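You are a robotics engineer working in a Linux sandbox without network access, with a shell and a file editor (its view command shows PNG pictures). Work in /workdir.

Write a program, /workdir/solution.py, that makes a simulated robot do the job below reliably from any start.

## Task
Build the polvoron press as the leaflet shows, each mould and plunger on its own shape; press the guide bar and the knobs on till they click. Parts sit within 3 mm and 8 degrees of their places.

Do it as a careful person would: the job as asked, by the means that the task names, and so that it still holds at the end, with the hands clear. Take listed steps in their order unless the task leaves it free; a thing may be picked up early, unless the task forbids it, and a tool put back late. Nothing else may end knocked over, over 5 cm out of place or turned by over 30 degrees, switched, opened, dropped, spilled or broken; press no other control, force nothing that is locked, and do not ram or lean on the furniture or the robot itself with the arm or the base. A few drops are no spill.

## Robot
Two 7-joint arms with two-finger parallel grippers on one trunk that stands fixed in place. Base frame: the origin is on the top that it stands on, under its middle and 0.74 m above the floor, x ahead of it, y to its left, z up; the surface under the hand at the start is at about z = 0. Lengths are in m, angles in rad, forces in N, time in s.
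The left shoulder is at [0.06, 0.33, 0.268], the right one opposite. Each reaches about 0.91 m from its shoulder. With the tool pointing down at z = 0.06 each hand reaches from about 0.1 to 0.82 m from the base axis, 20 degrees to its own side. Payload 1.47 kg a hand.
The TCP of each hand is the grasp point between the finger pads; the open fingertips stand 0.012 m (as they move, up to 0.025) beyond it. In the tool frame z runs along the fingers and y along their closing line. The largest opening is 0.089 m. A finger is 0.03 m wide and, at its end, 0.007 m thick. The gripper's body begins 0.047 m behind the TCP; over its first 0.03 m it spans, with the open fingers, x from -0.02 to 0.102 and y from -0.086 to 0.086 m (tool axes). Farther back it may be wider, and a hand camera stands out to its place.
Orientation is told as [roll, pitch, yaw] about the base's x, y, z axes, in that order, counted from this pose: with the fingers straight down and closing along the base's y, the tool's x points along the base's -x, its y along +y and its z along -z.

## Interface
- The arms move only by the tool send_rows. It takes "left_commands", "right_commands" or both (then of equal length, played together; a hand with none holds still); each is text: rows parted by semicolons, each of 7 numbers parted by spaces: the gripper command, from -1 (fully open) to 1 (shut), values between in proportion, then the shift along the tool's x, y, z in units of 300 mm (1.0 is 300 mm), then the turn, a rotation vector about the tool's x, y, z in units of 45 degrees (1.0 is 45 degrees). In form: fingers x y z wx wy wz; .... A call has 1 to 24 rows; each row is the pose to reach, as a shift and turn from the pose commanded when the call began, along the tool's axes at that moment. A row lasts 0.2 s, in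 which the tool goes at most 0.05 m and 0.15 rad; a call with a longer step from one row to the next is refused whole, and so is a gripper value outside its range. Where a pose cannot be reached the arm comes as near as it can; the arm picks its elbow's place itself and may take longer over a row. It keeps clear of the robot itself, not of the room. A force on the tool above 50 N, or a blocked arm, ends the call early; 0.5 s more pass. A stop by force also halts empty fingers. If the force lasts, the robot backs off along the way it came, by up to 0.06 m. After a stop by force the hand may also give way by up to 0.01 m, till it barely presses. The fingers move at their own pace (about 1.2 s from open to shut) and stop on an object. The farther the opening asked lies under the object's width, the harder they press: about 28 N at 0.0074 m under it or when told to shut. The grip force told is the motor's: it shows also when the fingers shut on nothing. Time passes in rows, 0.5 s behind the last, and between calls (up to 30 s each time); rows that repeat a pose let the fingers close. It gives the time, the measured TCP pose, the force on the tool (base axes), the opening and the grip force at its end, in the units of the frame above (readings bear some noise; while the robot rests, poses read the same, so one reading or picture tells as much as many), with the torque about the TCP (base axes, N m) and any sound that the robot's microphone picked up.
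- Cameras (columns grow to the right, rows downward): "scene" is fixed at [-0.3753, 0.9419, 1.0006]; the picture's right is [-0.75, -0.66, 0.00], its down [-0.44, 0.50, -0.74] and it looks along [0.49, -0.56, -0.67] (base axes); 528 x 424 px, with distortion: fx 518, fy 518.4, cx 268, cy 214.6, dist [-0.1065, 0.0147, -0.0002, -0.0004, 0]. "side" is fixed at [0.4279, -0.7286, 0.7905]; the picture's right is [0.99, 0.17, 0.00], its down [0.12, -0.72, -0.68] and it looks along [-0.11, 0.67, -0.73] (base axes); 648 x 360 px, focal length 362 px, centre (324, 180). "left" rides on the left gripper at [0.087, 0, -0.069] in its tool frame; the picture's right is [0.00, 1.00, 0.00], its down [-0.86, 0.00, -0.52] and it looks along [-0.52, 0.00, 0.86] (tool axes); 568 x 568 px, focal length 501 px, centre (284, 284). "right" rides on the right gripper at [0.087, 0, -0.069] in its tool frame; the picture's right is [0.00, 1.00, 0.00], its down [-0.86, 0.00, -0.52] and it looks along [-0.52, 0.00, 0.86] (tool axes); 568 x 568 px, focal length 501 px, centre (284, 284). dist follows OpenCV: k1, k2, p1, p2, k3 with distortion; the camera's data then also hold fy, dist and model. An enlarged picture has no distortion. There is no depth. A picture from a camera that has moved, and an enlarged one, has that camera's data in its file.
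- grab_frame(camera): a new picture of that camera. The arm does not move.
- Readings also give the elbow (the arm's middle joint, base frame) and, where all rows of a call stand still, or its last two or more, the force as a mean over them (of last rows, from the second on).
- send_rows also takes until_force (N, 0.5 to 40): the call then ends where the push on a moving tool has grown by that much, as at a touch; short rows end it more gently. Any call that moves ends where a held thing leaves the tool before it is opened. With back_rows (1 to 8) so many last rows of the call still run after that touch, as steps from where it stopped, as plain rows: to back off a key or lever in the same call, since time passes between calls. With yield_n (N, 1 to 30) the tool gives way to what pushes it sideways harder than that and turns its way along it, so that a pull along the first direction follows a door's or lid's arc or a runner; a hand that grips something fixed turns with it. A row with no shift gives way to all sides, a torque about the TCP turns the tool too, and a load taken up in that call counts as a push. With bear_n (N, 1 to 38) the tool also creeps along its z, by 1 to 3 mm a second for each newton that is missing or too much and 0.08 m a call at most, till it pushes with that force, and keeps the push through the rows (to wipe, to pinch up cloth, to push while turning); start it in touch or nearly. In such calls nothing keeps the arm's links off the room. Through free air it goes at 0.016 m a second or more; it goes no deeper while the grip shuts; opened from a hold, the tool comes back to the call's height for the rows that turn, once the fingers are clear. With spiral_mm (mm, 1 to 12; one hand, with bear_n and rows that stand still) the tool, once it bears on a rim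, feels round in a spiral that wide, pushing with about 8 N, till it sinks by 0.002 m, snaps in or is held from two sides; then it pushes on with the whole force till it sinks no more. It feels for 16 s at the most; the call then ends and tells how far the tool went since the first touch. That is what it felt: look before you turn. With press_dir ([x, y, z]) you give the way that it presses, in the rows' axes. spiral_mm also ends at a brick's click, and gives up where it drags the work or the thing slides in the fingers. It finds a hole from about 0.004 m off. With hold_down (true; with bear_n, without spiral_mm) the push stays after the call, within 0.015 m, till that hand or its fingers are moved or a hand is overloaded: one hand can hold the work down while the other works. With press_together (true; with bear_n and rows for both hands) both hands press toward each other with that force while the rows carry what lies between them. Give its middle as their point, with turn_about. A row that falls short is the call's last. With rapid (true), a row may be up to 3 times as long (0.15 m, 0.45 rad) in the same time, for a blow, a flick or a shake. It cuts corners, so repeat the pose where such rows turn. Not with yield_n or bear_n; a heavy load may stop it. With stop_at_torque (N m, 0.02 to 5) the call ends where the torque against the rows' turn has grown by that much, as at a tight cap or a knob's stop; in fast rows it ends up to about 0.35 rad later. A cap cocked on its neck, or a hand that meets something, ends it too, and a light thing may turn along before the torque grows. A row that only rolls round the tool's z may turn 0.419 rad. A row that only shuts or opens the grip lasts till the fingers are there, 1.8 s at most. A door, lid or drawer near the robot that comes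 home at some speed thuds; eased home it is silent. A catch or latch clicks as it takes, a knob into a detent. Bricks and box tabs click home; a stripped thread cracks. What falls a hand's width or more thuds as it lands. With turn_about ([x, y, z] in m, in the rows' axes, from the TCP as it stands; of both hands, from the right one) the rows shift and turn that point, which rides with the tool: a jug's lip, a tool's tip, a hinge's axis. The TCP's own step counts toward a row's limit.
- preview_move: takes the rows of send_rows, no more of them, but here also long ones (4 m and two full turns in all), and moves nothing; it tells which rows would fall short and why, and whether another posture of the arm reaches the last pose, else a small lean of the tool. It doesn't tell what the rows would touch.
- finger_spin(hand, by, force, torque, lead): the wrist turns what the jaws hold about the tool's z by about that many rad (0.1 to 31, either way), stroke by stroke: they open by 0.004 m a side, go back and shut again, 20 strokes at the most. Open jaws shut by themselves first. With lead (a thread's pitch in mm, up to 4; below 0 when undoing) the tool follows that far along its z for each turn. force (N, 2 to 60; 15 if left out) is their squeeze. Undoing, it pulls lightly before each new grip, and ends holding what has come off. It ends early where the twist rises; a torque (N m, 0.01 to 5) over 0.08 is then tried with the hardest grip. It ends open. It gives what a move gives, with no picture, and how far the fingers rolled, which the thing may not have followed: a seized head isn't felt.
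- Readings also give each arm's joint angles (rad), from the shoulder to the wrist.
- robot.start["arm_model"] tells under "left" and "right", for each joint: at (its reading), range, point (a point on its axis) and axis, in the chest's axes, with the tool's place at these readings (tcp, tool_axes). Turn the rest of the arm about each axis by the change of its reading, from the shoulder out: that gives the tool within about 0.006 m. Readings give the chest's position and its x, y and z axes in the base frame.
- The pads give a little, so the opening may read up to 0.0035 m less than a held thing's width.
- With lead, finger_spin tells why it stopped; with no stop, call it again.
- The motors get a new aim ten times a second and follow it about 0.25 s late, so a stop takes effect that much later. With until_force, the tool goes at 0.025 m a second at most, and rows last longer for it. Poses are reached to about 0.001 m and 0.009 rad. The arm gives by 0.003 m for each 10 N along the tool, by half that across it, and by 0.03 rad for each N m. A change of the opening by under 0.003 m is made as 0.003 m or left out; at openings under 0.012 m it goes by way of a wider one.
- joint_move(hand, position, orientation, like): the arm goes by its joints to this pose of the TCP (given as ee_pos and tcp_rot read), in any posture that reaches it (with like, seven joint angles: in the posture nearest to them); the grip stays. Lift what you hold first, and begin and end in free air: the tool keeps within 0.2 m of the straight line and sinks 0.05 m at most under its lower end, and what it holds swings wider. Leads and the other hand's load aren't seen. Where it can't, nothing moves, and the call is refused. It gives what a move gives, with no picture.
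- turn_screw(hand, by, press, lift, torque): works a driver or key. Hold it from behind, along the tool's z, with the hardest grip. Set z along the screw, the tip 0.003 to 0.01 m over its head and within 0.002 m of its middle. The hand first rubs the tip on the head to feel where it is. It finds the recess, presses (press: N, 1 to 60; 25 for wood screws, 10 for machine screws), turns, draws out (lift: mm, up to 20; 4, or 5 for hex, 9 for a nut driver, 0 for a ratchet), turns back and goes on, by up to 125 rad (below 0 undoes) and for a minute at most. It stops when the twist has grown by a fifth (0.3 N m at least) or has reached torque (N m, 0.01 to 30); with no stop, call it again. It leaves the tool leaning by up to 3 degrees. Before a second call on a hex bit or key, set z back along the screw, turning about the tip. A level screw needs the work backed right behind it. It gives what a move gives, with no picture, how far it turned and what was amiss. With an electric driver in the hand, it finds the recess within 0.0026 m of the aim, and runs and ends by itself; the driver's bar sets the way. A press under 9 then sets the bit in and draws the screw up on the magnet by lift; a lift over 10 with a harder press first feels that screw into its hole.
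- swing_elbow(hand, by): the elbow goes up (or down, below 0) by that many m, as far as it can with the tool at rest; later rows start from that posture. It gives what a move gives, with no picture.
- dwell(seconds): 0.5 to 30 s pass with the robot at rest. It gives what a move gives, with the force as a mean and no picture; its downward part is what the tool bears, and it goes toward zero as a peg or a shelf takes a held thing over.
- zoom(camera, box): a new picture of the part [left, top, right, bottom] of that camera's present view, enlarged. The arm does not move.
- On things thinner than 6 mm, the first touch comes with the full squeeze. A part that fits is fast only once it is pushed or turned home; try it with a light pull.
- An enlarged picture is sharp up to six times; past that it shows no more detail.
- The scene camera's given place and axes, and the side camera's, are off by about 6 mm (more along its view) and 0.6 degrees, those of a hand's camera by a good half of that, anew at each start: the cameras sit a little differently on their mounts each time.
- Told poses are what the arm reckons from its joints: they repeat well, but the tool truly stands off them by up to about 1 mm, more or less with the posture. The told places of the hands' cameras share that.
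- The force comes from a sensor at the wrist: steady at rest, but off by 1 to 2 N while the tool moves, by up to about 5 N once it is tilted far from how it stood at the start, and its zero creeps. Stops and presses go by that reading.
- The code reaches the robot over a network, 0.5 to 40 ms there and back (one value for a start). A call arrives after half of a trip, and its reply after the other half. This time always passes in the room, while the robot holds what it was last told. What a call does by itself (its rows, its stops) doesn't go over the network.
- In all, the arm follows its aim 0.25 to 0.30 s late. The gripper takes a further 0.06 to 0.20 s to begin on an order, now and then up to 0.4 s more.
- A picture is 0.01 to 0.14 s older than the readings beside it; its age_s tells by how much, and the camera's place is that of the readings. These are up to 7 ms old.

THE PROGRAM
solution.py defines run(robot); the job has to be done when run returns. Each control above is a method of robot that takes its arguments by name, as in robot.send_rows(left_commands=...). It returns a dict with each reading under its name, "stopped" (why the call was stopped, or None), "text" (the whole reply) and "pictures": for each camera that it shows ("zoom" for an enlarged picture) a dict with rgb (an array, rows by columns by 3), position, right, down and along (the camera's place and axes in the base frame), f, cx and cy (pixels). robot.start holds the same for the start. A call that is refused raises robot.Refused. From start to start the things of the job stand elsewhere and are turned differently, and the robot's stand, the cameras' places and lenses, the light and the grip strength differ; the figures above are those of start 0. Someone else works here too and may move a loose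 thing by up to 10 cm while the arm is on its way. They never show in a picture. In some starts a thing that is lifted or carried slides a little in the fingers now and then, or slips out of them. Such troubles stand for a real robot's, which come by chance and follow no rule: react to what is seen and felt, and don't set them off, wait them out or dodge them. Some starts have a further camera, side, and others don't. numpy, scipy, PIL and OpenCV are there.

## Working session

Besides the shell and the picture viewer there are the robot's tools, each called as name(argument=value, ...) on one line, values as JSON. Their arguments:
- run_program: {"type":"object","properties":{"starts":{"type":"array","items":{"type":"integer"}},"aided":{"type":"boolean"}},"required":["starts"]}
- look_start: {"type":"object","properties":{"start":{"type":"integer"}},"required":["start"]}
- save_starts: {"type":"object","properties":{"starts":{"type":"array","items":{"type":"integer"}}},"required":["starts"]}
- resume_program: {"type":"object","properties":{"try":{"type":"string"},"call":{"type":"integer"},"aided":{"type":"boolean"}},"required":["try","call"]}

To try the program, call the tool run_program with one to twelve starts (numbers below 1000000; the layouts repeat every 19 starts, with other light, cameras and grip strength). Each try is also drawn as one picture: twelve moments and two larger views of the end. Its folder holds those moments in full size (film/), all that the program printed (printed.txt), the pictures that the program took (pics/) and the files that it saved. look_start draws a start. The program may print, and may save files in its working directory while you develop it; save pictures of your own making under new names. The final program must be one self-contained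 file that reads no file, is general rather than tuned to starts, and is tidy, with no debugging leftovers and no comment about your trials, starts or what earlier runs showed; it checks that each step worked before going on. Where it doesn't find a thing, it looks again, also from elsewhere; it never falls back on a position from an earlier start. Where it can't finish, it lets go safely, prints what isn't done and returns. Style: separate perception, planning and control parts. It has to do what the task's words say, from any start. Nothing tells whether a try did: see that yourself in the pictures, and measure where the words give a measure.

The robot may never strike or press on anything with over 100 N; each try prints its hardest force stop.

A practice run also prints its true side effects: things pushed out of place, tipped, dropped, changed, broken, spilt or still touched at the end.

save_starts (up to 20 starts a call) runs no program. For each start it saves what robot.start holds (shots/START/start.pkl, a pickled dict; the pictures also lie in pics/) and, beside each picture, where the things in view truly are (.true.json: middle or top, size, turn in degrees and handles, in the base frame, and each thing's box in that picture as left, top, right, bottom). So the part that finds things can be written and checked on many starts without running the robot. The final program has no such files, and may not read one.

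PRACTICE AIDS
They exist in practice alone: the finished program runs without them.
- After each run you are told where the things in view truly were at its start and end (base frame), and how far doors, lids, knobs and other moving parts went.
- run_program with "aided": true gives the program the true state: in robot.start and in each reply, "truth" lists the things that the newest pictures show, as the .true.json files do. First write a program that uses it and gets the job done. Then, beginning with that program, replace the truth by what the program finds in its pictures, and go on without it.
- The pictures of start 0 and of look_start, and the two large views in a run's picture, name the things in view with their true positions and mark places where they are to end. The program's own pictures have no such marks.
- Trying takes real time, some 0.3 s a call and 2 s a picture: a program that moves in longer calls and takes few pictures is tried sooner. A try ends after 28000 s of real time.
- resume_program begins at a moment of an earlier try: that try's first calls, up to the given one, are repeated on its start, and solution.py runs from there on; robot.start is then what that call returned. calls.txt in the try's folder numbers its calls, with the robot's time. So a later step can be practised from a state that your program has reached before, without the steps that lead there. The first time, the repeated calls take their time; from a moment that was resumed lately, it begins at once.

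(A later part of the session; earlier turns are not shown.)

```bash
cd /workdir; cat src/d1_views.py src/d2_finding.py src/d3_scene.py
```

```text
def picture_pose(picture):
    axes = np.c_[picture["right"], picture["down"], picture["along"]]
    return pose(picture["position"], Rotation.from_matrix(axes).as_matrix())


class View:
    """A picture from a hand's camera, with the poses of the tool and of the camera."""

    def __init__(self, picture, tool, mount, opening):
        self.rgb = np.ascontiguousarray(picture["rgb"])
        self.tool, self.camera, self.opening = tool, tool @ mount, opening
        self.focal = float(picture["f"])
        self.centre = np.array([picture["cx"], picture["cy"]], float) - 0.5
        self.size = np.array(self.rgb.shape[1::-1])
        self._tones, self._fields = {}, {}

    def project(self, points):
        local = carry(inverse(self.camera), points)
        return local[..., :2] / np.maximum(local[..., 2:], 1e-3) * self.focal + self.centre

    def pixel_size(self, point):
        return carry(inverse(self.camera), point)[..., 2] / self.focal

    def on_plane(self, pixels, z):
        rays = np.c_[(np.atleast_2d(pixels) - self.centre) / self.focal, np.ones(len(np.atleast_2d(pixels)))]
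        rays = rays @ self.camera[:3, :3].T
        return self.camera[:3, 3] + rays * (z - self.camera[2, 3]) / np.minimum(rays[:, 2:], -0.05)

    def shows(self, points, blockers=()):
        """Which points lie in the picture, clear of the fingers and of the (model, pose) blockers."""
        pixels = self.project(points)
        clear = ((pixels > 4) & (pixels < self.size - 5)).all(1)
        for model, place in [(finger_model(self.opening), self.tool), *blockers]:
            if clear.any():
                local = inverse(place)
                clear[clear] = ~model.hides(carry(local, points[clear]), carry(local, self.camera[:3, 3]), 1.2 * MM)
        return clear

    def colours(self, points):
        pixels = np.clip(np.round(self.project(points)), 0, self.size - 1).astype(int)
        return np.exp(self.tone(1)[pixels[:, 1], pixels[:, 0]]) - 20

    def tone(self, level):
        """The logarithm of the colours, blurred more with each level."""
        if level not in self._tones:
            self._tones[level] = cv2.GaussianBlur(np.log(self.rgb + np.float32(20)), (0, 0), 0.7 * 2 ** level)
        return self._tones[level]

    def direction_field(self, level, blur):
        key = level, round(blur, 1)
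        if key not in self._fields:
            self._fields[key] = cv2.GaussianBlur(edge_directions(self.tone(level), 2 ** level), (0, 0), blur)
        return self._fields[key]

    def nearest_edges(self, pixels, normals, reach):
        """For each pixel: how far along its normal the likeliest edge lies, and how clear it is (0 to 1)."""
        step = max(0.5, reach / 12)
        image = self.tone(int(np.clip(np.round(np.log2(step) + 0.5), 0, 3)))
        half = int(np.ceil(reach / step)) + 2
        offsets = np.arange(-half, half + 1) * step
        along = np.c_[-normals[:, 1], normals[:, 0]] * max(1, step)
        profile = 0
        for aside in (-2, 0, 2):
            at = (pixels[:, None] + offsets[:, None] * normals[:, None] + aside * along[:, None]).astype(np.float32)
            profile = profile + cv2.remap(image, at, None, cv2.INTER_LINEAR, borderMode=cv2.BORDER_REPLICATE) / 3
        slope = np.linalg.norm(profile[:, 2:] - profile[:, :-2], axis=2) * max(1, 1 / step)
        before, here, after, offsets = slope[:, :-2], slope[:, 1:-1], slope[:, 2:], offsets[2:-2]
        merit = np.minimum(here, 0.25) * (here >= before) * (here > after) * np.exp(-1.4 * (offsets / reach) ** 2)
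        best = np.arange(len(pixels)), merit.argmax(1)
        before, here, after = before[best], here[best], after[best]
        fine = np.clip(0.5 * (before - after) / (before - 2 * here + after - 1e-9), -1, 1)
        return offsets[best[1]] + step * fine, np.clip((here - 0.03) / 0.08, 0, 1) * (merit[best] > 0)


def edge_directions(tone, scale=1.0):
    """Edges as doubled-angle vectors whose length saturates at 1, whatever their contrast."""
    dx, dy = (cv2.Sobel(tone, cv2.CV_32F, a, 1 - a, scale=scale / 8) for a in (1, 0))
    xx, yy, xy = (dx * dx).sum(2), (dy * dy).sum(2), (dx * dy).sum(2)
    floor = max(0.05 ** 2, 12 * float(np.median((xx + yy)[::4, ::4])))
    return np.dstack([xx - yy, 2 * xy]) / (xx + yy + floor)[..., None]


def doubled(normals):
    return np.stack([normals[..., 0] ** 2 - normals[..., 1] ** 2, 2 * normals[..., 0] * normals[..., 1]], -1)


def visible_edges(view, model, place, blockers):
    """The model's edge points that the view shows: base-frame points, pixel normals and weights."""
    eye = carry(inverse(place), view.camera[:3, 3])
    points, tangents, weights = model.edges(eye)
    keep = ~model.hides(points, eye)
    points, tangents, weights = carry(place, points[keep]), tangents[keep] @ place[:3, :3].T, weights[keep]
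    keep = view.shows(points, blockers)
    points, tangents, weights = points[keep], tangents[keep], weights[keep]
    along = view.project(points + 0.1 * MM * tangents) - view.project(points)
    return points, unit(np.c_[along[:, 1], -along[:, 0]]), weights


@dataclass
class EdgeMatch:
    """How far a model's edge points lie off the picture's edges, and how a twist would change that."""
    points: np.ndarray
    gradients: np.ndarray
    misses: np.ndarray
    clarity: np.ndarray
    weights: np.ndarray
    noise: float

    @classmethod
    def make(cls, view, model, place, blockers, reach):
        points, normals, weights = visible_edges(view, model, place, blockers)
        if len(points) < 6:
            return None
        pixels, sizes = view.project(points), view.pixel_size(points)
        offsets, clarity = view.nearest_edges(pixels, normals, max(2.0, reach / np.median(sizes)))
        gradients = np.c_[normals, -(normals * (pixels - view.centre)).sum(1) / view.focal] @ view.camera[:3, :3].T
        return cls(points, gradients, -offsets * sizes, clarity, weights, max(0.1 * MM, 0.35 * np.median(sizes)))

    def slopes(self, pivot):
        """The change of the misses with a shift along, and a turn about, the axes of the pose pivot."""
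        moments = np.cross(self.points - pivot[:3, 3], self.gradients)
        return np.c_[self.gradients @ pivot[:3, :3], moments @ pivot[:3, :3]]

    def trust(self, misses, reach):
        """Robust weights; neighbouring points err together, so a view counts as a few dozen readings."""
        share = min(1.0, 40 / self.weights.sum())
        width = max(0.25 * reach, 2 * self.noise)
        return share * self.weights * self.clarity / self.noise ** 2 / (1 + (misses / width) ** 2) ** 2

    def agreeing(self):
        return (self.weights * self.clarity * (np.abs(self.misses) < 3 * self.noise)).sum()

    def closeness(self):
        return (self.weights * np.sqrt(self.clarity) * np.exp(-(self.misses / (1.7 * self.noise)) ** 2)).sum()


def twist(values):
    return pose(values[:3], turn(values[3:]))


def solve_twists(matches, slopes, values, spread, reach):
    """The robust least-squares step of the values, which are expected to lie within spread of zero."""
    step = np.zeros(len(values))
    for _ in range(6):
        normal, pull = np.diag(1 / spread ** 2), values / spread ** 2
        for match, slope in zip(matches, slopes):
            trust = match.trust(match.misses + slope @ step, reach)
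            normal, pull = normal + slope.T @ (trust[:, None] * slope), pull + slope.T @ (trust * match.misses)
        step = -np.linalg.solve(normal, pull)
    return step


@dataclass
class Fit:
    """A pose, the share of the visible edges that agree with it, how many were visible, and a finer rank."""
    pose: np.ndarray
    score: float = 0.0
    support: float = 0.0
    rank: float = 0.0

    def good(self, least=0.55):
        return self.score >= least and self.support >= 15


def refine(model, start, views, spread, blockers=(), reach=2 * MM, axes=None, expected=None):
    """Fits the model to the views' edges; spread tells how far it may shift along and turn about the axes."""
    expected = start if expected is None else expected
    pivot = pose(carry(expected, model.skin.mean(0)), axes)
    offset = inverse(pivot) @ start @ inverse(expected) @ pivot
    values, place = np.r_[offset[:3, 3], turn_vector(offset[:3, :3])], start
    for share in (1.0, 0.7, 0.45, 0.3, 0.2, None):
        now = max(reach * share, 0.5 * MM) if share else 0.5 * MM
        matches = [m for m in (EdgeMatch.make(view, model, place, blockers, now) for view in views) if m]
        if not matches:
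            return Fit(place)
        if share:
            moved = shifted(pivot, pivot[:3, :3] @ values[:3])
            values = values + solve_twists(matches, [m.slopes(moved) for m in matches], values, np.array(spread), now)
            place = pivot @ twist(values) @ inverse(pivot) @ expected
    support = sum(m.weights.sum() for m in matches)
    agreeing, closeness = np.sum([(m.agreeing(), m.closeness()) for m in matches], 0)
    return Fit(place, agreeing / support, support, closeness / (support + 8))


def best_of(fits):
    return max(fits, key=lambda fit: fit.rank)


def search(model, starts, view, span, blockers=(), axes=np.eye(3)):
    """Slides each start pose over the first two axes; gives the poses where edges agree most, the best first."""
    size, step = float(view.pixel_size(carry(starts[0], model.points.mean(0)))), max(0.8 * MM, span / 20)
    field = view.direction_field(int(np.clip(np.round(np.log2(0.3 * MM / size)), 0, 3)), max(0.6, 0.55 * step / size))
    line = spaced(-span, span, step)
    shifts = np.stack(np.meshgrid(line, line), -1).reshape(-1, 2) @ axes[:, :2].T
    results = []
    for start in starts:
        points, normals, weights = visible_edges(view, model, start, blockers)
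        if len(points) >= 6:
            found = cv2.remap(field, view.project(points + shifts[:, None]).astype(np.float32), None, cv2.INTER_LINEAR)
            merit = np.einsum("gpc,pc->g", found, doubled(normals) * weights[:, None]) / (weights.sum() + 5)
            peaks = np.flatnonzero(merit >= ndimage.maximum_filter(merit.reshape(len(line), -1), 3).ravel())
            results += [(merit[i], shifted(start, shifts[i])) for i in peaks[np.argsort(-merit[peaks])[:3]]]
    return [place for _, place in sorted(results, key=lambda result: -result[0])]


def best_fit(model, starts, view, span, spread, blockers=(), axes=np.eye(3), tries=6, thorough=False):
    """Refines the likeliest poses around the starts and keeps the one that agrees best with the view."""
    best = Fit(starts[0])
    for start in search(model, starts, view, span, blockers, axes)[:tries]:
        best = best_of([best, refine(model, start, [view], spread, blockers, axes=axes)])
        if best.score > 0.93 and not thorough:
            break
    return best
TABLE_AREA = np.array([[-0.05, -0.8], [0.62, 0.8]])


class TopView:
    """A view redrawn as from straight above on a level plane, in which outlines are sought."""

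    def __init__(self, view, z, area=TABLE_AREA, size=MM):
        corners = view.on_plane(view.size * np.array([[0, 0], [0, 1], [1, 0], [1, 1]]), z)[:, :2]
        low, high = np.maximum(corners.min(0), area[0]), np.minimum(corners.max(0), area[1])
        self.z, self.size, self.origin = z, size, low
        x, y = np.meshgrid(*(np.arange(a, max(b, a + 8 * size), size) for a, b in zip(low, high)))
        points = np.dstack([x, y, np.full(x.shape, z)])
        level = int(np.clip(np.round(np.log2(0.6 * size / view.pixel_size(points.mean((0, 1))))), 0, 3))
        tone = cv2.remap(view.tone(level), view.project(points).astype(np.float32), None, cv2.INTER_LINEAR,
                         borderMode=cv2.BORDER_REPLICATE)
        coarse = points[::4, ::4]
        shown = view.shows(coarse.reshape(-1, 3)).reshape(coarse.shape[:2])
        shown = np.kron(shown, np.ones((4, 4), np.float32))[:x.shape[0], :x.shape[1], None]
        self.field = cv2.GaussianBlur(edge_directions(tone) * shown, (0, 0), 0.7)

    def matches(self, shape, grows, count, least):
        """The places (merit, x, y, yaw) where the shape's outline, grown by each of grows, stands out most."""
        points, normals = (np.vstack(v) for v in zip(*(shape.outline(grow, 96) for grow in grows)))
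        half = int(np.linalg.norm(points, axis=1).max() / self.size) + 2
        yaws = np.arange(0, shape.period - 0.01, np.radians(7.5)) if shape.period else [0.0]
        merits = []
        for yaw in yaws:
            rotation = turn(UP * yaw)[:2, :2]
            columns, rows = np.round(points @ rotation.T / self.size).astype(int).T + half
            kernel = np.zeros((2 * half + 1, 2 * half + 1, 2), np.float32)
            np.add.at(kernel, (rows, columns), doubled(normals @ rotation.T) / len(points))
            merits.append(sum(cv2.filter2D(self.field[..., c], -1, kernel[..., c], borderType=cv2.BORDER_CONSTANT)
                              for c in (0, 1)))
        merit, best = np.max(merits, 0), np.argmax(merits, 0)
        rows, columns = np.nonzero((merit >= cv2.dilate(merit, np.ones((half, half)))) & (merit > least))
        found = [(merit[r, c], *(self.origin + np.array([c, r]) * self.size), yaws[best[r, c]])
                 for r, c in zip(rows, columns)]
        return sorted(found, reverse=True)[:count]


def edge_merit(view, model, place):
    """A quick measure of how well the picture's edges run along the model's."""
    points, normals, weights = visible_edges(view, model, place, ())
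    if len(points) < 6:
        return 0.0
    size = float(np.median(view.pixel_size(points)))
    field = view.direction_field(int(np.clip(np.round(np.log2(0.5 * MM / size)), 0, 3)), max(0.7, 0.8 * MM / size))
    found = cv2.remap(field, view.project(points)[None].astype(np.float32), None, cv2.INTER_LINEAR)[0]
    return float((found * doubled(normals)).sum(1) @ weights / (weights.sum() + 0.25 * model.weights.sum()))


def spanning(a, b, p, q, z):
    """The upright pose that brings a thing's spots a and b (along its x) onto p and q, if they are as far apart."""
    gap = np.subtract(q, p)
    if abs(np.linalg.norm(gap) / (b[0] - a[0]) - 1) > 0.08:
        return []
    return [upright(*np.add(p, q) / 2, z, np.arctan2(gap[1], gap[0])) @ upright(*-np.add(a, b) / 2, 0)]


HUES = {"red": 5, "yellow": 40, "green": 115, "blue": 222, "purple": 290}


def colour_at(view, place, radius):
    """The name of the colour that the view shows on a level disc, or None where it is grey or hidden."""
    rings = np.vstack([circle(share * radius).outline(0, 12)[0] for share in (0.35, 0.7)])
    points = carry(place, np.c_[rings, np.zeros(len(rings))])
    points = points[view.shows(points)]
    if len(points) < 8:
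        return None
    hue, saturation, _ = colorsys.rgb_to_hsv(*np.maximum(np.median(view.colours(points), 0), 1))
    return min(HUES, key=lambda name: abs(wrap(360 * hue - HUES[name], 360))) if saturation > 0.15 else None


def likeliest(view, model, places, spread, count=3):
    """The best fit among the few places whose edges agree most with the view."""
    places = sorted(places, key=lambda place: -edge_merit(view, model, place))[:count]
    fits = [refine(model, place, [view], spread, reach=3 * MM, axes=place[:3, :3]) for place in places]
    return max(fits, key=lambda fit: edge_merit(view, model, fit.pose), default=None)


def find_bed(view, model):
    """The bed's pose, found by its row of coloured dots; None if the view does not show it."""
    places = []
    for _, x, y, _ in TopView(view, PLATE_Z).matches(circle(DOT_RADIUS), (0,), 25, 0.3):
        places.append((x, y, colour_at(view, upright(x, y, PLATE_Z), DOT_RADIUS)))
    guesses = []
    for a, b in itertools.combinations(STATIONS, 2):
        for (*p, first), (*q, second) in itertools.permutations(places, 2):
            if (first, second) == (a.colour, b.colour):
                guesses += spanning((a.x, DOT_Y), (b.x, DOT_Y), p, q, 0.0)
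    fit = likeliest(view, model, guesses, [5 * MM, 5 * MM, 3 * MM, 1e-3, 1e-3, 0.05])
    if fit and sum(colour_at(view, fit.pose @ upright(s.x, DOT_Y, PLATE_Z), DOT_RADIUS) == s.colour
                   for s in STATIONS) >= 3 and edge_merit(view, model, fit.pose) > 0.25:
        return fit.pose
    return None


def find_bar(view, model):
    """The guide bar's pose, found by its row of holes; None if the view does not show it."""
    ring = np.c_[circle(9 * MM).outline(0, 12)[0], np.zeros(12)]
    holes = []
    for _, x, y, _ in TopView(view, 22 * MM).matches(circle(5 * MM), (0,), 24, 0.45):
        middle = np.array([x, y, 22 * MM])
        inside, around = (np.median(view.colours(middle + share * ring), 0) for share in (0.25, 1))
        if inside.max() < 0.8 * around.max():
            holes.append((x, y))
    guesses = [guess for p, q in itertools.combinations(holes, 2) for a, b in zip(STATIONS, STATIONS[1:])
               for guess in spanning((a.x, 0), (b.x, 0), p, q, 22 * MM - BAR_HEIGHT)]
    fit = likeliest(view, model, guesses, [6 * MM, 6 * MM, 10 * MM, 0.03, 0.08, 0.05], 4)
    return fit.pose if fit and edge_merit(view, model, fit.pose) > 0.38 else None


def calibrate(model, bed, views):
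    """Fits the camera's mount and the bed's place together; gives both, and the share of edges that agree."""
    loose = [5 * MM, 5 * MM, 4 * MM, 0.005, 0.005, 0.02]
    places = [best_fit(model, [bed], view, 14 * MM, loose, tries=2).pose for view in views]
    spread = np.array([10 * MM, 10 * MM, 0.1 * MM, 1e-3, 1e-3, 0.03, *[3 * MM] * 3, *[0.006] * 3])
    values, first_bed, first_mount = np.zeros(12), bed, inverse(views[0].tool) @ views[0].camera
    for reach, tolerance in np.array([(1, 30), (2, 3), (1.2, 1.2), (0.7, 0.7), (0.5, 0.5)]) * MM:
        matches, slopes = [], []
        for view, place in zip(views, places):
            match = EdgeMatch.make(view, model, place, (), reach)
            if match:
                moves = carry(bed @ inverse(place), match.points) - match.points
                match.misses = match.misses + (match.gradients * moves).sum(1)
                matches.append(match)
                slopes.append(np.c_[match.slopes(bed), -match.slopes(view.camera)])
        values = values + solve_twists(matches, slopes, values, spread, tolerance)
        bed, mount = first_bed @ twist(values[:6]), first_mount @ twist(values[6:])
        places = [bed] * len(views)
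        for view in views:
            view.camera = view.tool @ mount
    return mount, bed, sum(m.agreeing() for m in matches) / max(sum(m.weights.sum() for m in matches), 1)
STANDING = np.array([4 * MM, 4 * MM, 3 * MM, 1e-3, 1e-3, 0.15])
LEANING = np.array([4 * MM, 4 * MM, 6 * MM, 0.04, 0.08, 0.05])
IN_HAND = np.array([3 * MM, 3 * MM, 1.5 * MM, 0.05, 0.015, 0.05])
BED_AT_REST = np.array([2 * MM, 2 * MM, 0.7 * MM, 1e-3, 1e-3, 0.004])


class Scene:
    """What is known of the bed and the parts. look(at, radius) is a camera's way to take a picture."""

    def __init__(self):
        self.parts, self.bed, self._assemblies = kit(), None, {}
        self.level_spots = []

    def loose(self):
        return [part for part in self.parts if not part.fitted]

    def missing(self):
        return [part for part in self.loose() if part.pose is None]

    def seat_of(self, part):
        return self.bed @ part.seat

    def assembly(self, without=None):
        """The bed with all that is fitted to it, as one model."""
        fitted = tuple(part for part in self.parts if part.fitted and part is not without)
        if fitted not in self._assemblies:
            self._assemblies[fitted] = functools.reduce(lambda m, p: m.include(p.model, p.seat), fitted, bed_model())
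        return self._assemblies[fitted]

    def things(self, without=None):
        """(model, pose) of everything known on the table."""
        things = [(p.model, p.pose) for p in self.loose() if p.pose is not None and p is not without]
        return things + ([(self.assembly(without), self.bed)] if self.bed is not None else [])

    def near(self, place, radius, without=None):
        """The things that come within radius of a place."""
        return [(model, at) for model, at in self.things(without)
                if np.linalg.norm(carry(at, model.skin)[:, :2] - place[:2, 3], axis=1).min() < radius]

    def on_bed(self, x, y):
        return self.bed is not None and (np.abs(carry(inverse(self.bed), [x, y, 0])[:2]) < (0.165, 0.058)).all()

    def taken(self, x, y):
        return self.on_bed(x, y) or any(
            np.hypot(*(p.pose[:2, 3] - (x, y))) < 22 * MM for p in self.loose() if p.pose is not None and p.kind is not BAR)

    def seek_bed(self, look):
        bed = find_bed(look(), self.assembly())
        self.bed = self.bed if bed is None else bed
        return bed is not None

    def survey(self, look):
        """Seeks the missing parts in one whole picture, checks each find enlarged, and gives those still missing."""
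        view = look()
        for kind in (MOULD, KNOB, PLUNGER, BAR):
            wanted = [part for part in self.missing() if part.kind is kind]
            if wanted and kind is BAR:
                wanted[0].pose = find_bar(view, wanted[0].model)
            elif wanted:
                self._seek_standing(view, look, wanted)
        return self.missing()

    def _seek_standing(self, view, look, wanted):
        kind = wanted[0].kind
        top = TopView(view, kind.outline_z + 3 * MM)
        spots = [spot for shape in {part.shape for part in wanted}
                 for spot in top.matches(shape, kind.outline_grows, 10, 0.62 if kind is MOULD else 0.42)]
        failed = []
        for _, x, y, _ in sorted(spots, reverse=True):
            left = [part for part in wanted if part.pose is None]
            if kind is KNOB:
                left = [p for p in left if p.colour == colour_at(view, upright(x, y, 20 * MM), KNOB_RADIUS)]
            if left and len(failed) < 6 and not self.taken(x, y) and all(np.hypot(x - a, y - b) > 0.012 for a, b in failed):
                part, fit = self._identify(look(np.array([x, y, kind.height / 2]), 0.03 + kind.height / 3), x, y, left)
                if part in left and fit.good(0.72):
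                    part.pose = fit.pose
                    self.level_spots.append(fit.pose[:3, 3])
                else:
                    failed.append((x, y))

    def _identify(self, view, x, y, wanted):
        """Which part stands at a spot: one of the wanted ones, or another that might be taken for them."""
        alike = [MOULD] if wanted[0].kind is MOULD else [PLUNGER]
        rivals = [part for part in self.parts if part.kind in alike]
        if wanted[0].kind is not MOULD:
            rivals.append(wanted[0] if wanted[0].kind is KNOB else self.parts[-1])
        fits = {part: self.fit_standing(part, view, upright(x, y, 3 * MM), 6 * MM, True) for part in rivals}
        part = max(fits, key=lambda p: fits[p].rank)
        whole = view.shows(carry(fits[part].pose, part.model.skin)).mean() > 0.85
        log('    identify', part.name, round(fits[part].score, 2), whole, desc(fits[part].pose))  # dev
        return part if whole else None, fits[part]

    def fit_standing(self, part, view, guess, span, any_yaw=False):
        yaws = np.arange(0, part.period, 0.14) if any_yaw else np.array([0, -0.12, 0.12])
        starts = [guess @ upright(0, 0, 0, yaw) for yaw in (yaws if part.period else [0])]
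        spread = STANDING if part.period else STANDING * [1, 1, 1, 1, 1, 1e-3]
        return best_fit(part.model, starts, view, span, spread, self.near(guess, 0.06, part), tries=4)

    def confirm(self, part, look):
        """Measures a loose part anew where it was last seen; tells whether it is there."""
        if part.kind is BAR:
            fit = self._fit_bar(part, look)
        else:
            view = look(part.pose[:3, 3] + UP * part.kind.height / 3, 0.035 + part.kind.height / 4)
            fit = self.fit_standing(part, view, at_height(part.pose, 2 * MM), 10 * MM)
            if part.colour and colour_at(view, shifted(fit.pose, UP * KNOB_HEIGHT), KNOB_RADIUS) != part.colour:
                fit.score = 0.0
        log('  confirm', round(fit.score, 2), desc(fit.pose))  # dev
        part.pose = fit.pose if fit.good() else part.pose
        return fit.good()

    def _fit_bar(self, part, look):
        views = [look(carry(part.pose, [x, 0, BAR_HEIGHT]), 0.06) for x in (0, -0.11, 0.11)]
        blockers = self.near(part.pose, 0.2, part)
        start = best_fit(part.model, [part.pose], views[0], 10 * MM, LEANING, blockers, part.pose[:3, :3]).pose
        return refine(part.model, start, views, LEANING, blockers, 3 * MM, start[:3, :3])

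    def fit_held(self, part, view, hold):
        """The part's pose in the base frame. It may have slid and tipped between the pads since it was held so."""
        axes, spread = np.roll(view.tool[:3, :3], 1, axis=1), IN_HAND * [1, 1, 1, 1 if part.period else 1e-3, 1, 1]
        blockers = [(self.assembly(part), self.bed)]
        fit = refine(part.model, view.tool @ hold, [view], spread, blockers, axes=axes)
        if fit.score > 0.93 and difference(fit.pose, view.tool @ hold)[0] < 2 * MM:
            return fit
        pads = view.tool @ pose((0, 0, fingertip_reach(view.opening) - 8 * MM))
        for yaws in [(0,), (-0.3, -0.15, 0.15, 0.3)][:2 if part.period else 1]:
            slides = [pose((0, 0, 4 * MM), turn([0, pitch, 0]) @ turn(UP * yaw))
                      for pitch in np.linspace(-0.24, 0.24, 9) for yaw in yaws]
            starts = [pads @ slide @ inverse(pads) @ view.tool @ hold for slide in slides]
            slid = best_fit(part.model, starts, view, 13 * MM, spread, blockers, axes, tries=20, thorough=True)
            ray = unit(carry(slid.pose, part.model.skin.mean(0)) - view.camera[:3, 3])
            slid = best_of(refine(part.model, shifted(slid.pose, ray * depth), [view], spread, blockers, MM, axes)
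                           for depth in np.arange(-12, 13, 3) * MM)
            fit = slid if slid.rank > fit.rank + 0.03 else fit
            if fit.score > 0.88:
                break
        return fit

    def track_bed(self, views, blockers=(), without=None):
        """Measures the bed anew; tells whether it is still about where it was."""
        model, axes = self.assembly(without), self.bed[:3, :3]
        fit = refine(model, at_height(self.bed, 0), views, BED_AT_REST, blockers, axes=axes)
        if fit.score < 0.6:
            starts = [at_height(self.bed, 0) @ upright(0, 0, 0, yaw) for yaw in (0, -0.04, 0.04)]
            start = best_fit(model, starts, views[0], 15 * MM, BED_AT_REST * [2, 2, 1, 1, 1, 10], blockers, axes).pose
            fit = max(fit, refine(model, start, views, BED_AT_REST * [1, 1, 1, 1, 1, 5], blockers, axes=axes), key=lambda f: f.score)
        if fit.good(0.45):
            self.bed = upright(*fit.pose[:3, 3], yaw_of(fit.pose))
        return fit

    def stem_offset(self, knob, look, blockers):
        """How far the top of the stem that takes the knob stands off its place."""
        place = self.bed @ at_height(knob.seat, BOSS_Z)
        view = look(carry(place, UP * 72 * MM), 0.02)
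        fit = best_fit(stem_top_model(), [place], view, 3 * MM, [1.5 * MM, 1.5 * MM, 0.3 * MM, 1e-4, 1e-4, 1e-4], blockers)
        log('    stem', round(fit.score, 2), (fit.pose - place)[:3, 3] * 1000)  # dev
        return (fit.pose - place)[:3, 3] if fit.good(0.65) else np.zeros(3)

    def seating(self, part, seat, view):
        """The part as the view shows it near the pose seat."""
        spread = [2 * MM, 2 * MM, 3 * MM, 0.03, 0.03, 0.05 if part.period else 1e-4]
        blockers = [(self.assembly(part), self.bed)] if part.kind is PLUNGER else []
        starts = [shifted(seat, UP * rise) for rise in (0, 3 * MM, 6 * MM)]
        fit = refine(part.model, seat, [view], spread, blockers, axes=seat[:3, :3])
        if fit.score < 0.8:
            fit = max(fit, best_fit(part.model, starts, view, 5 * MM, spread, blockers, seat[:3, :3]), key=lambda f: f.score)
        return fit
```

```bash
cd /workdir; cat src/e1_motion.py src/e2_transfer.py src/f1_arm.py devtail.py
```

```text
TRAVEL_Z = 0.2


def hand_gaps(tool, opening, points):
    """The least distance from each of the hand's boxes to the points, up to 0.1 m."""
    local = carry(inverse(tool), points)
    local = local[(np.abs(local - (0.025, 0, -0.11)) < (0.2, 0.2, 0.25)).all(1)][:, None]
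    boxes = hand_boxes(opening)
    outside = np.maximum(np.maximum(boxes[:, 0] - local, local - boxes[:, 1]), 0)
    return np.sqrt((outside ** 2).sum(2).min(0, initial=0.01))


def best_posture(kinematics, tool):
    """The easiest posture for a tool pose and its strain; (None, inf) where there is no natural one."""
    room = hand_gaps(tool, FULL_OPENING, kinematics.shoulder - np.outer([0, 0.07, 0.14, 0.21], UP)).min()
    q = kinematics.solve(tool, np.linspace(-2.9, 2.9, 88))
    if len(q) and room > 0.08:
        margins = np.minimum(q - kinematics.limits[:, 0], kinematics.limits[:, 1] - q)
        strain = (np.maximum(0.4 - margins, 0) ** 2).sum(1) * 25 + q[:, 2] ** 2 + q[:, 4] ** 2 + 0.1 * q[:, 0] ** 2
        strain += 10 * np.maximum(0.8 - q[:, 3], 0) ** 2 + 100 * (0.1 - room)
        if strain.min() < 5:
            return q[strain.argmin()], strain.min()
    return None, np.inf


def route(kinematics, start, goal, wrist_turn):
    """Poses along a line that skirts the arm's own base, while the last joint turns by about wrist_turn."""
    shares = np.linspace(0, 1, 21)
    line = start[:3, 3] + np.outer(shares, goal[:3, 3] - start[:3, 3])
    spokes = line[:, :2] - kinematics.shoulder[:2]
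    radii, bearings = np.linalg.norm(spokes, axis=1), np.unwrap(np.arctan2(spokes[:, 1], spokes[:, 0]))
    least = np.interp(shares, [0, 1], np.minimum(radii[[0, -1]], 0.28))
    line[:, :2] = kinematics.shoulder[:2] + unit(spokes) * np.maximum(radii, least)[:, None]

    first, last = tool_yaw(start), tool_yaw(goal)
    expected = -np.sign(kinematics.axes[6] @ kinematics.tool[:3, 2]) * wrist_turn
    winding = expected + wrap(last - first - (bearings[-1] - bearings[0]) - expected)
    leans = upright(0, 0, 0, -first) @ start, upright(0, 0, 0, -last) @ goal
    yaws = first + bearings - bearings[0] + shares * winding
    return [pose(point, turn(UP * yaw) @ between(*leans, share)[:3, :3])
            for point, yaw, share in zip(line, yaws, shares)]


def paced(path, step, swing):
    """Evenly timed poses along the path, at most step and swing apart; the path's start is left out."""
    gaps = np.array([difference(a, b) for a, b in zip(path, path[1:])])
    clock = np.r_[0, np.cumsum(np.max(gaps / [step, swing], axis=1) + 1e-9)]
    places = np.interp(np.linspace(0, clock[-1], int(np.ceil(clock[-1])) + 1)[1:], clock, np.arange(len(path)))
    legs = np.minimum(places.astype(int), len(path) - 2)
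    return [between(path[leg], path[leg + 1], place - leg) for leg, place in zip(legs, places)]


def viewing_pose(target, distance, yaw, pitch):
    """The tool pose whose camera has the target in the middle of its picture."""
    tool = tool_pose((0, 0, 0), yaw, pitch)
    camera = tool @ CAMERA_MOUNT
    return shifted(tool, target - distance * camera[:3, 2] - camera[:3, 3])


def plan_look(kinematics, posture_now, target, distance, reach_aside):
    """A tool pose that looks steeply down at the target, with the hand at most reach_aside from the middle."""
    options = []
    for yaw, pitch in itertools.product(np.arange(16) * np.pi / 8, (CAMERA_TILT, 0.3, 0.05, -0.2)):
        tool = viewing_pose(target, distance, yaw, pitch)
        hand = np.array([tool[:3, 3], carry(tool, CAMERA_MOUNT[:3, 3]), carry(tool, [0, 0, -0.25])])
        if np.abs(hand[:, 1]).max() < reach_aside and hand[:, 0].max() < 0.52 and tool[2, 3] > 0.17:
            posture, strain = best_posture(kinematics, tool)
            if posture is not None:
                travel = np.abs(posture - posture_now).max()
                options.append((strain + 3 * (pitch - CAMERA_TILT) ** 2 + 0.15 * travel, tool))
    return min(options, key=lambda option: option[0])[1] if options else None


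def highest_view(tool, target):
    """The tool raised as far, up to the height of travel, as its camera keeps the target well in view."""
    for height in spaced(-TRAVEL_Z, -min(tool[2, 3] + 0.04, TRAVEL_Z), 0.01):
        seen = carry(inverse(at_height(tool, -height) @ CAMERA_MOUNT), target)
        if np.abs(seen[:2]).max() < 0.53 * seen[2] - 0.03:
            break
    return at_height(tool, -height)


def plan_parking(kinematics, busy, reach_aside):
    """Where a hand waits: folded in, and as far from the busy points as the free room allows."""
    outward = np.sign(kinematics.shoulder[1])
    spots = [kinematics.shoulder + (0.23 * np.cos(a), 0.23 * np.sin(a) * outward, 0.07) for a in np.arange(5) * 0.35]
    spots = spots[:1] + [spot for spot in spots[1:] if abs(spot[1]) + 0.09 < reach_aside]
    return tool_pose(max(spots, key=lambda spot: min(distance_to(spot, busy), 0.42)), np.pi)


def distance_to(point, others):
    return min(np.hypot(*(point[:2] - other[:2])) for other in others)
PICK_ROOM, RELEASE_ROOM = 12 * MM, 8 * MM


@dataclass(frozen=True, eq=False)
class Grip:
    """A way to hold a part: the tool's pose in the part's frame, and the width between the pads."""
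    tool: np.ndarray
    width: float
    cost: float


@dataclass(frozen=True, eq=False)
class Transfer:
    """One arm takes a part with a grip and sets it down at place."""
    side: str
    grip: Grip
    place: np.ndarray
    cost: float


def closing_lines(part):
    """(tool yaw, middle, width, cost) of each direction in which the pads hold the upright part firmly."""
    yaws = np.arange(24) * np.pi / 12
    if part.kind is BAR:
        return [(yaw, np.zeros(2), 2 * BAR_HALF_WIDTH, 0.0) for yaw in (0, np.pi)]
    if part.kind is not MOULD:
        return [(yaw, np.zeros(2), 13 * MM if part.kind is PLUNGER else 2 * KNOB_RADIUS, 0.0) for yaw in yaws]
    shape, lines = part.shape, []
    for yaw in yaws:
        across = np.array([-np.sin(yaw), np.cos(yaw)])
        reach = shape.outline(MOULD_WALL, 360)[0] @ across
        flats = np.pi / 2 if shape.long_radius else np.pi / 3 if shape.sides == 3 else shape.period
        if not flats or abs(wrap(yaw + np.pi / 2 - shape.first_side, flats)) < 1e-6:
            width = reach.max() - reach.min()
            lines.append((yaw, across * (reach.max() + reach.min()) / 2, width, 2.0 * (width > 45 * MM)))
    return lines


def grips(part, pitches):
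    for (yaw, middle, width, cost), pitch in itertools.product(closing_lines(part), pitches):
        aside = -9 * MM * np.clip(pitch / 0.3, -1, 1)
        height = part.kind.fingertip_z + (PAD_HALF_WIDTH - abs(aside)) * abs(np.sin(pitch))
        tool = tool_pose((*middle, height), yaw, pitch) @ pose((-aside, 0, -fingertip_reach(width)))
        yield Grip(tool, width, cost + 5 * abs(pitch))


class Clearance:
    """How much room the hand has among the things on the table, and before whatever stands behind them."""

    def __init__(self, scene, without):
        self.points = np.vstack([carry(place, model.skin) for model, place in scene.things(without)])
        self.far_side = max(self.points[:, 0].max(), without.pose[0, 3], 0.48) + 0.03

    def cost(self, tool, opening):
        boxes = hand_boxes(opening)[6:]
        corners = carry(tool, np.concatenate([np.c_[boxes[:, a, 0], boxes[:, b, 1], boxes[:, c, 2]]
                                              for a, b, c in itertools.product((0, 1), repeat=3)]))
        gaps = hand_gaps(tool, opening, self.points)
        fingers, body = gaps[:4].min(), min(gaps[4:].min(), corners[:, 2].min() - 15 * MM)
        overhang = (corners[:, 0] - self.far_side - 0.6 * corners[:, 2]).max()
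        if min(fingers, body) < 1.5 * MM:
            return np.inf
        shortfalls = (6 * MM - fingers) / (2 * MM), (15 * MM - body) / (6 * MM), (overhang + 0.02) / 0.02
        return (np.maximum(shortfalls, 0) ** 2).sum()

    def is_free(self, spot, radius):
        return np.linalg.norm(self.points[:, :2] - spot[:2], axis=1).min() > radius


class Reach:
    """Rates a tool pose for an arm by the room around the hand and the ease of the posture, there and above."""

    def __init__(self, scene, part, kinematics):
        self.clearance, self.kinematics, self._known = Clearance(scene, part), kinematics, {}

    def rate(self, side, tool, opening):
        """The pose's cost, which is infinite where it cannot be used, and the posture above it."""
        key = side, *np.round(tool[:3].ravel(), 3)
        if key not in self._known:
            others = [kinematics.shoulder for name, kinematics in self.kinematics.items() if name != side]
            crowding = max(0.45 - distance_to(tool[:3, 3], others), 0) / 0.13
            cost, posture = self.clearance.cost(tool, opening) + crowding ** 2, None
            for height in (tool[2, 3], max(tool[2, 3] + 0.03, TRAVEL_Z)):
                if np.isfinite(cost):
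                    posture, strain = best_posture(self.kinematics[side], at_height(tool, height))
                    cost += strain / 2
            self._known[key] = cost, posture
        return self._known[key]

    def placings(self, side, grip, places, posture_before):
        """(cost, place) of each place where the arm can set down what it holds with the grip."""
        rated = [(place, *self.rate(side, place @ grip.tool, grip.width + RELEASE_ROOM)) for place in places]
        return [(cost + 0.25 * abs(posture[6] - posture_before[6]), place)
                for place, cost, posture in rated if np.isfinite(cost)]


def carrying(part, tool, hold):
    """The tool raised so that the part passes over everything on the table, even if it slides a little."""
    height = POST_Z + (55 if part.kind is BAR else 25) * MM
    return shifted(tool, UP * max(height - (tool @ hold)[2, 3], 0))


def plan_transfer(reach, part, places, pitches, working_side, failed):
    """The easiest way to bring the part to one of the places, or None. Tool poses that failed are shunned."""
    transfers = []
    for side, grip in itertools.product(reach.kinematics, list(grips(part, pitches))):
        pick = part.pose @ grip.tool
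        cost, posture = reach.rate(side, pick, grip.width + PICK_ROOM)
        if np.isfinite(cost):
            alike = np.array([pick[:3, 1] @ tool[:3, 1] for tool in failed if difference(pick, tool)[0] < 0.02])
            cost += grip.cost + (side != working_side) + (3 * alike ** 2 + 2 * np.maximum(alike, 0)).sum()
            transfers += [Transfer(side, grip, place, cost + more) for more, place in reach.placings(side, grip, places, posture)]
    return min(transfers, key=lambda transfer: transfer.cost, default=None)


def resting_places(scene, reach, part):
    """Upright poses on spots that are known to be level and are free now."""
    if part.kind is BAR:
        return [part.pose]
    free = [spot for spot in scene.level_spots if reach.clearance.is_free(spot, 0.04)]
    nearest = sorted(free, key=lambda spot: np.linalg.norm(spot - part.pose[:3, 3]))[:4]
    return [upright(*spot, yaw) for spot in nearest for yaw in np.arange(12) * np.pi / 6]


def seats(scene, part):
    """The part's seat in each of the turns in which it fits."""
    return [scene.seat_of(part) @ upright(0, 0, 0, yaw) for yaw in np.arange(0, 2 * np.pi - 0.01, part.period or np.pi / 12)]


def nearest_turn(part, seat, like):
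    """The seat in that one of its fitting turns which is nearest to the pose like."""
    offset = yaw_of(inverse(seat) @ like)
    return seat @ upright(0, 0, 0, offset - wrap(offset, part.period) if part.period else offset)
ROW_STEP, ROW_SWING, ROWS_PER_CALL = 0.048, 0.145, 24
SIDE_GIVE, AXIAL_GIVE = 0.15 * MM, 0.3 * MM


class Arm:
    """One arm with its gripper and its camera. aim is where the tool was last sent, or last seen to be."""

    def __init__(self, robot, side):
        self.robot, self.side, self.reply = robot, side, robot.start
        self.kinematics = Kinematics(robot.start["arm_model"][side], np.array(robot.start["chest position"]))
        self.mount, self.fingers = CAMERA_MOUNT, -1.0
        self.focal = float(robot.start["pictures"][side]["f"])
        self.picture_size = np.array(robot.start["pictures"][side]["rgb"].shape[1::-1])
        self.aim, self.at_rest, self.clicked = self.measured(), True, False

    def _take(self, reply):
        self.reply, self.at_rest = reply, False
        self.clicked |= any(word in str(reply.get("heard")) for word in ("snap", "click"))

    def reading(self, name):
        return np.array(self.reply[f"{self.side}_{name}"], float)

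    def measured(self):
        return pose(self.reading("ee_pos"), Rotation.from_euler("xyz", self.reading("tcp_rot")).as_matrix() @ FINGERS_DOWN)

    @property
    def posture(self):
        return self.reading("joint angles")

    @property
    def opening(self):
        return float(self.reading("width"))

    def _commands(self, poses):
        steps = [inverse(self.aim) @ p for p in poses]
        rows = [[self.fingers, *(s[:3, 3] / 0.3), *(turn_vector(s[:3, :3]) / (np.pi / 4))] for s in steps]
        return {f"{self.side}_commands": ";".join(" ".join(f"{v:.5f}" for v in row) for row in rows)}

    def play(self, poses, **options):
        """Sends the poses as rows; tells whether the last one was reached without a stop."""
        for first in range(0, len(poses), ROWS_PER_CALL):
            rows = poses[first:first + ROWS_PER_CALL]
            self._take(self.robot.send_rows(**self._commands(rows), **options))
            distance, angle = difference(rows[-1], self.measured())
            if self.reply["stopped"] or distance > 6 * MM or angle > 0.05:
                self.aim = self.measured()
                return False
            self.aim = rows[-1]
        return True

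    def follow(self, path, step=ROW_STEP, **options):
        return self.play(paced([self.aim, *path], step, ROW_SWING), **options)

    def move(self, goal, step=ROW_STEP, **options):
        return self.follow([goal], step, **options)

    def bear_down(self, force, rows=6, **options):
        """Pushes straight down with the force, while easing whatever pushes the tool sideways."""
        eased = shifted(self.aim, self.reading("force") * (1, 1, 0) * SIDE_GIVE)
        self.play([eased] * rows, bear_n=force, press_dir=(-UP @ self.aim[:3, :3]).tolist(), **options)
        self.aim = self.measured()

    def relax(self):
        """Takes back the push that the tool still exerts."""
        self.play([shifted(self.aim, self.reading("force") * (SIDE_GIVE, SIDE_GIVE, AXIAL_GIVE))])
        self.aim = self.measured()

    def open_to(self, opening):
        self.fingers = float(np.clip(1 - 2 * opening / FULL_OPENING, -1, 1))
        self.play([self.aim])

    def rest(self, seconds=0.5):
        self._take(self.robot.dwell(seconds=seconds))
        self.at_rest = True

    def travel(self, goal):
        """Goes to the goal by way of the free air above everything on the table."""
        if self.aim[2, 3] < TRAVEL_Z - 5 * MM:
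            self.move(at_height(self.aim, TRAVEL_Z))
        above = at_height(goal, max(goal[2, 3], TRAVEL_Z))
        posture, _ = best_posture(self.kinematics, above)
        if posture is None:
            return False
        try:
            angles = Rotation.from_matrix(above[:3, :3] @ FINGERS_DOWN).as_euler("xyz")
            self._take(self.robot.joint_move(hand=self.side, position=above[:3, 3].tolist(),
                                             orientation=angles.tolist(), like=posture.tolist()))
            self.aim = above
            if self.reply["stopped"] or difference(above, self.measured())[0] > 6 * MM:
                self.aim = self.measured()
                return False
        except self.robot.Refused:
            if not self.follow(route(self.kinematics, self.aim, above, posture[6] - self.posture[6])):
                return False
        return goal[2, 3] >= TRAVEL_Z or self.move(goal)

    def look(self, at=None, radius=0.04):
        """A picture from the hand's camera: the whole one, or enlarged around a point."""
        if not self.at_rest:
            self.rest()
        if at is None:
            picture = self.robot.grab_frame(camera=self.side)["pictures"][self.side]
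        else:
            point = carry(inverse(self.aim @ self.mount), at)
            scale = self.focal / max(point[2], 0.02)
            half = int(np.clip(radius * scale, self.picture_size.min() / 11.8, self.picture_size.min() / 2 - 1))
            middle = np.clip(point[:2] * scale + self.picture_size / 2, half, self.picture_size - half).astype(int)
            box = [int(v) for v in (*(middle - half), *(middle + half))]
            picture = self.robot.zoom(camera=self.side, box=box)["pictures"]["zoom"]
        self.aim = picture_pose(picture) @ inverse(CAMERA_MOUNT)
        return View(picture, self.aim, self.mount, self.opening)


# ---- development hooks ----
import pickle, time
np.set_printoptions(precision=2, suppress=True, linewidth=200)
_log = open('log.txt', 'w'); _state = {'t': 0, 'n': 0, 'calls': 0}
def log(*a): print(f"[{_state['t']:.0f}s c{_state['calls']}]", *a, file=_log, flush=True)
def desc(P): return '(%.1f %.1f %.1f y%.1f t%.1f)' % (*(P[:3, 3] * 1000), np.degrees(yaw_of(P)), np.degrees(tilt_of(P)))
def snap(name, v, items, others):
    _state['n'] += 1; name = f"v{_state['n']:03d}_{name}"
    cv2.imwrite(name + '.png', v.rgb[:, :, ::-1])
    pickle.dump(dict(tool=v.tool, camera=v.camera, opening=v.opening, f=v.focal, c=v.centre, extra=[P for _, P in items + others]), open(name + '.pkl', 'wb'))
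    im = v.rgb[:, :, ::-1].copy()
    for group, colour, blockers in ((items, (0, 255, 0), ()), (others, (255, 255, 0), items)):
        for M, P in group:
            for u in v.project(visible_edges(v, M, P, blockers)[0]): cv2.circle(im, tuple(np.round(u * 16).astype(int)), 16, colour, -1, cv2.LINE_AA, 4)
    cv2.imwrite(name + '_d.jpg', im)
_seen = {}; _hands = {}
class Spy:
    def __init__(s, r): s.r = r; s.start = r.start; s.Refused = r.Refused; s.known = set(r.start) | {'truth'}
    def __getattr__(s, n):
        f = getattr(s.r, n)
        def g(**k):
            try: r = f(**k)
            except s.r.Refused as e: log('REFUSED', n, e); raise
            _state['t'] = r.get('time_s', _state['t']); _state['calls'] += 1
            for t in r.get('truth') or []:
                m = np.array(t.get('centre', [0, 0, 0])); old = _seen.get(t['name'], m); _seen[t['name']] = m
                if np.linalg.norm(m - old) > 0.003 and min(np.linalg.norm(m - r.get(h + '_ee_pos', _hands.get(h, [9, 9, 9]))) for h in ('left', 'right')) > 0.06: log('   MOVED', t['name'], old * 1000, m * 1000, 'tilt', t.get('tilt'))
            _hands.update({h: r[h + '_ee_pos'] for h in ('left', 'right') if h + '_ee_pos' in r})
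            if r.get('stopped'): log('   stop', n, str(r['stopped'])[:110])
            if n not in ('zoom', 'grab_frame'):
                ex = {a: b for a, b in r.items() if a not in s.known and 'allow' not in a and 'mean force' not in a and 'changed by as much' not in str(b)}
                if ex: log('   *', n, str(ex)[:400])
            return r
        return g
_run = run
def run(robot): _run(Spy(robot))
```

```bash
cd /workdir; head -30 runs/012_start45/log.txt | cut -c1-260; sed -n 1,22p runs/012_start45/calls.txt | cut -c1-260; grep -h REFUSED runs/012_*/log.txt | cut -c1-250 | sed 's/^\[[^]]*\]//' | sort | uniq -c | sort -rn | head
```

```text
[17s c13] REFUSED joint_move it found no way there; nothing moved
[21s c15]    stop joint_move stopped (left hand): the force on the tool passed its limit at 62 N (the readings are from after the stop) (ha
[21s c15]    * joint_move {'stops so far': '1, the hardest at 62 N', 'stopped (left hand)': 'the force on the tool passed its limit at 62 N (the readings are from after the stop) (hand on the other arm); the commanded pose is now the measured one'}
[21s c15] calibrated right 4 0.94 (331.8 133.4 0.0 y-175.4 t0.0) (-1.3 -0.3 3.9 y-0.1 t0.1)
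[24s c16]    * joint_move {'stops so far': '1, the hardest at 62 N'}
[27s c17]    * joint_move {'stops so far': '1, the hardest at 62 N'}
[28s c18]    * dwell {'stops so far': '1, the hardest at 62 N'}
[30s c21]    * joint_move {'stops so far': '1, the hardest at 62 N'}
[31s c22]    * dwell {'stops so far': '1, the hardest at 62 N'}
[34s c25]    * joint_move {'stops so far': '1, the hardest at 62 N'}
[35s c26]    * dwell {'stops so far': '1, the hardest at 62 N'}
[38s c29]    * joint_move {'stops so far': '1, the hardest at 62 N'}
[39s c30]    * dwell {'stops so far': '1, the hardest at 62 N'}
[39s c32] calibrated left 8 0.92 (331.3 133.4 0.5 y-175.6 t0.2) (-0.3 -0.9 -7.0 y0.2 t0.5)
[41s c33]    * joint_move {'stops so far': '1, the hardest at 62 N'}
[42s c34]    * send_rows {'stops so far': '1, the hardest at 62 N'}
[43s c35]    * dwell {'stops so far': '1, the hardest at 62 N'}
[43s c37]     identify six-sided plunger 0.99 True (476.4 -122.2 3.9 y25.7 t0.0)
[43s c38]     identify square plunger 0.35 True (190.6 -234.8 -6.7 y14.0 t0.0)
[43s c39]     identify square plunger 0.34 True (473.9 -164.3 -7.1 y13.9 t0.0)
[43s c40]     identify square plunger 0.33 True (457.6 -168.4 -6.8 y13.9 t0.0)
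[43s c41]     identify square plunger 0.33 True (202.2 -231.8 -6.9 y13.8 t0.0)
[43s c42]     identify triangular plunger 0.29 True (210.2 -206.0 1.8 y13.9 t0.0)
[43s c43]     identify triangular plunger 0.26 True (270.1 -221.3 2.1 y13.9 t0.0)
[50s c44]    * joint_move {'stops so far': '1, the hardest at 62 N'}
[50s c45]    * send_rows {'stops so far': '1, the hardest at 62 N'}
[51s c46]    * dwell {'stops so far': '1, the hardest at 62 N'}
[51s c48]     identify oval mould 0.96 True (467.5 427.8 4.0 y167.4 t0.0)
[51s c49]     identify six-sided mould 1.0 True (244.7 484.7 5.1 y8.2 t0.0)
[51s c50]     identify round mould 0.95 True (481.7 494.7 4.1 y0.0 t0.0)
1 1.5 s joint_move
2 2.2 s send_rows
3 3.2 s dwell
4 3.3 s grab_frame
5 7.0 s joint_move
6 13.1 s joint_move
7 14.1 s dwell
8 14.1 s zoom
9 14.1 s zoom
10 16.0 s joint_move
11 17.0 s dwell
12 17.0 s zoom
13 17.0 s zoom
14 19.9 s send_rows
15 21.4 s joint_move
16 24.2 s joint_move
17 27.4 s joint_move
18 28.4 s dwell
19 28.5 s zoom
20 28.5 s zoom
21 30.4 s joint_move
22 31.4 s dwell
      9  REFUSED joint_move it found no way there; nothing moved
```

```bash
cd /workdir; cat dev4.py ed.py lg.sh; ls runs/012_start45 | head -20; ls shots | head -50
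```

```text
import pickle,time,sys,glob,json
for _f in sorted(glob.glob('/workdir/src/*.py')): exec(compile(open(_f).read(),_f,'exec'))
np.set_printoptions(precision=3,suppress=True,linewidth=170)
def draw(v,items,blockers=()):
    im=v.rgb[:,:,::-1].copy()
    for M,P in items:
        for u in v.project(visible_edges(v,M,P,blockers)[0]): cv2.circle(im,tuple(np.round(u*16).astype(int)),14,(0,255,0),-1,cv2.LINE_AA,4)
    return im
def desc(P): return f'{np.round(P[:3,3]*1000,2)} yaw {np.degrees(yaw_of(P)):.2f} tilt {np.degrees(tilt_of(P)):.2f}'
def saveview(name,v,extra=None):
    cv2.imwrite(name+'.png',v.rgb[:,:,::-1])
    pickle.dump(dict(tool=v.tool,camera=v.camera,opening=v.opening,f=v.focal,c=v.centre,extra=extra),open(name+'.pkl','wb'))
def loadview(name):
    d=pickle.load(open(name+'.pkl','rb'))
    v=View(dict(rgb=cv2.imread(name+'.png')[:,:,::-1],f=d['f'],cx=d['c'][0]+0.5,cy=d['c'][1]+0.5),d['tool'],inverse(d['tool'])@d['camera'],d['opening']);v.extra=d['extra']
    return v
def truth(s):
    out={}
    for f in glob.glob(f'/workdir/shots/{s%19}/**/*.true.json',recursive=True):
        d=json.load(open(f))
        for t in (d if isinstance(d,list) else d.get('things',d)): out[t['name']]=t
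    return out

def log(*a): pass
def snap(*a): pass
def sub(f,a,b):
    f='/workdir/src/'+f; s=open(f).read(); assert s.count(a)==1,(f,a,s.count(a)); open(f,'w').write(s.replace(a,b))
def span(f,a,b,new):
    f='/workdir/src/'+f; s=open(f).read(); i=s.index(a); j=s.index(b,i+1) if b else len(s); open(f,'w').write(s[:i]+new+s[j:])
#!/bin/bash
# notable log lines
for d in "$@"; do echo "== $d"; grep -E "SETBACK|MOVED|REFUSED|spiral|by joints|calibrated|None\)|stop " $d/log.txt | grep -v "push on the tool\|changed by as much" | cut -c1-${W:-170} | head -${N:-30}; done
calls.txt
film
film.png
log.txt
pics
printed.txt
solution.py
v001_line.pkl
v001_line.png
v001_line_d.jpg
v002_line.pkl
v002_line.png
v002_line_d.jpg
v003_seated.pkl
v003_seated.png
v003_seated_d.jpg
v004_line.pkl
v004_line.png
v004_line_d.jpg
v005_line.pkl
0
1
10
11
12
13
14
15
16
17
18
2
3
4
5
6
7
8
9
```

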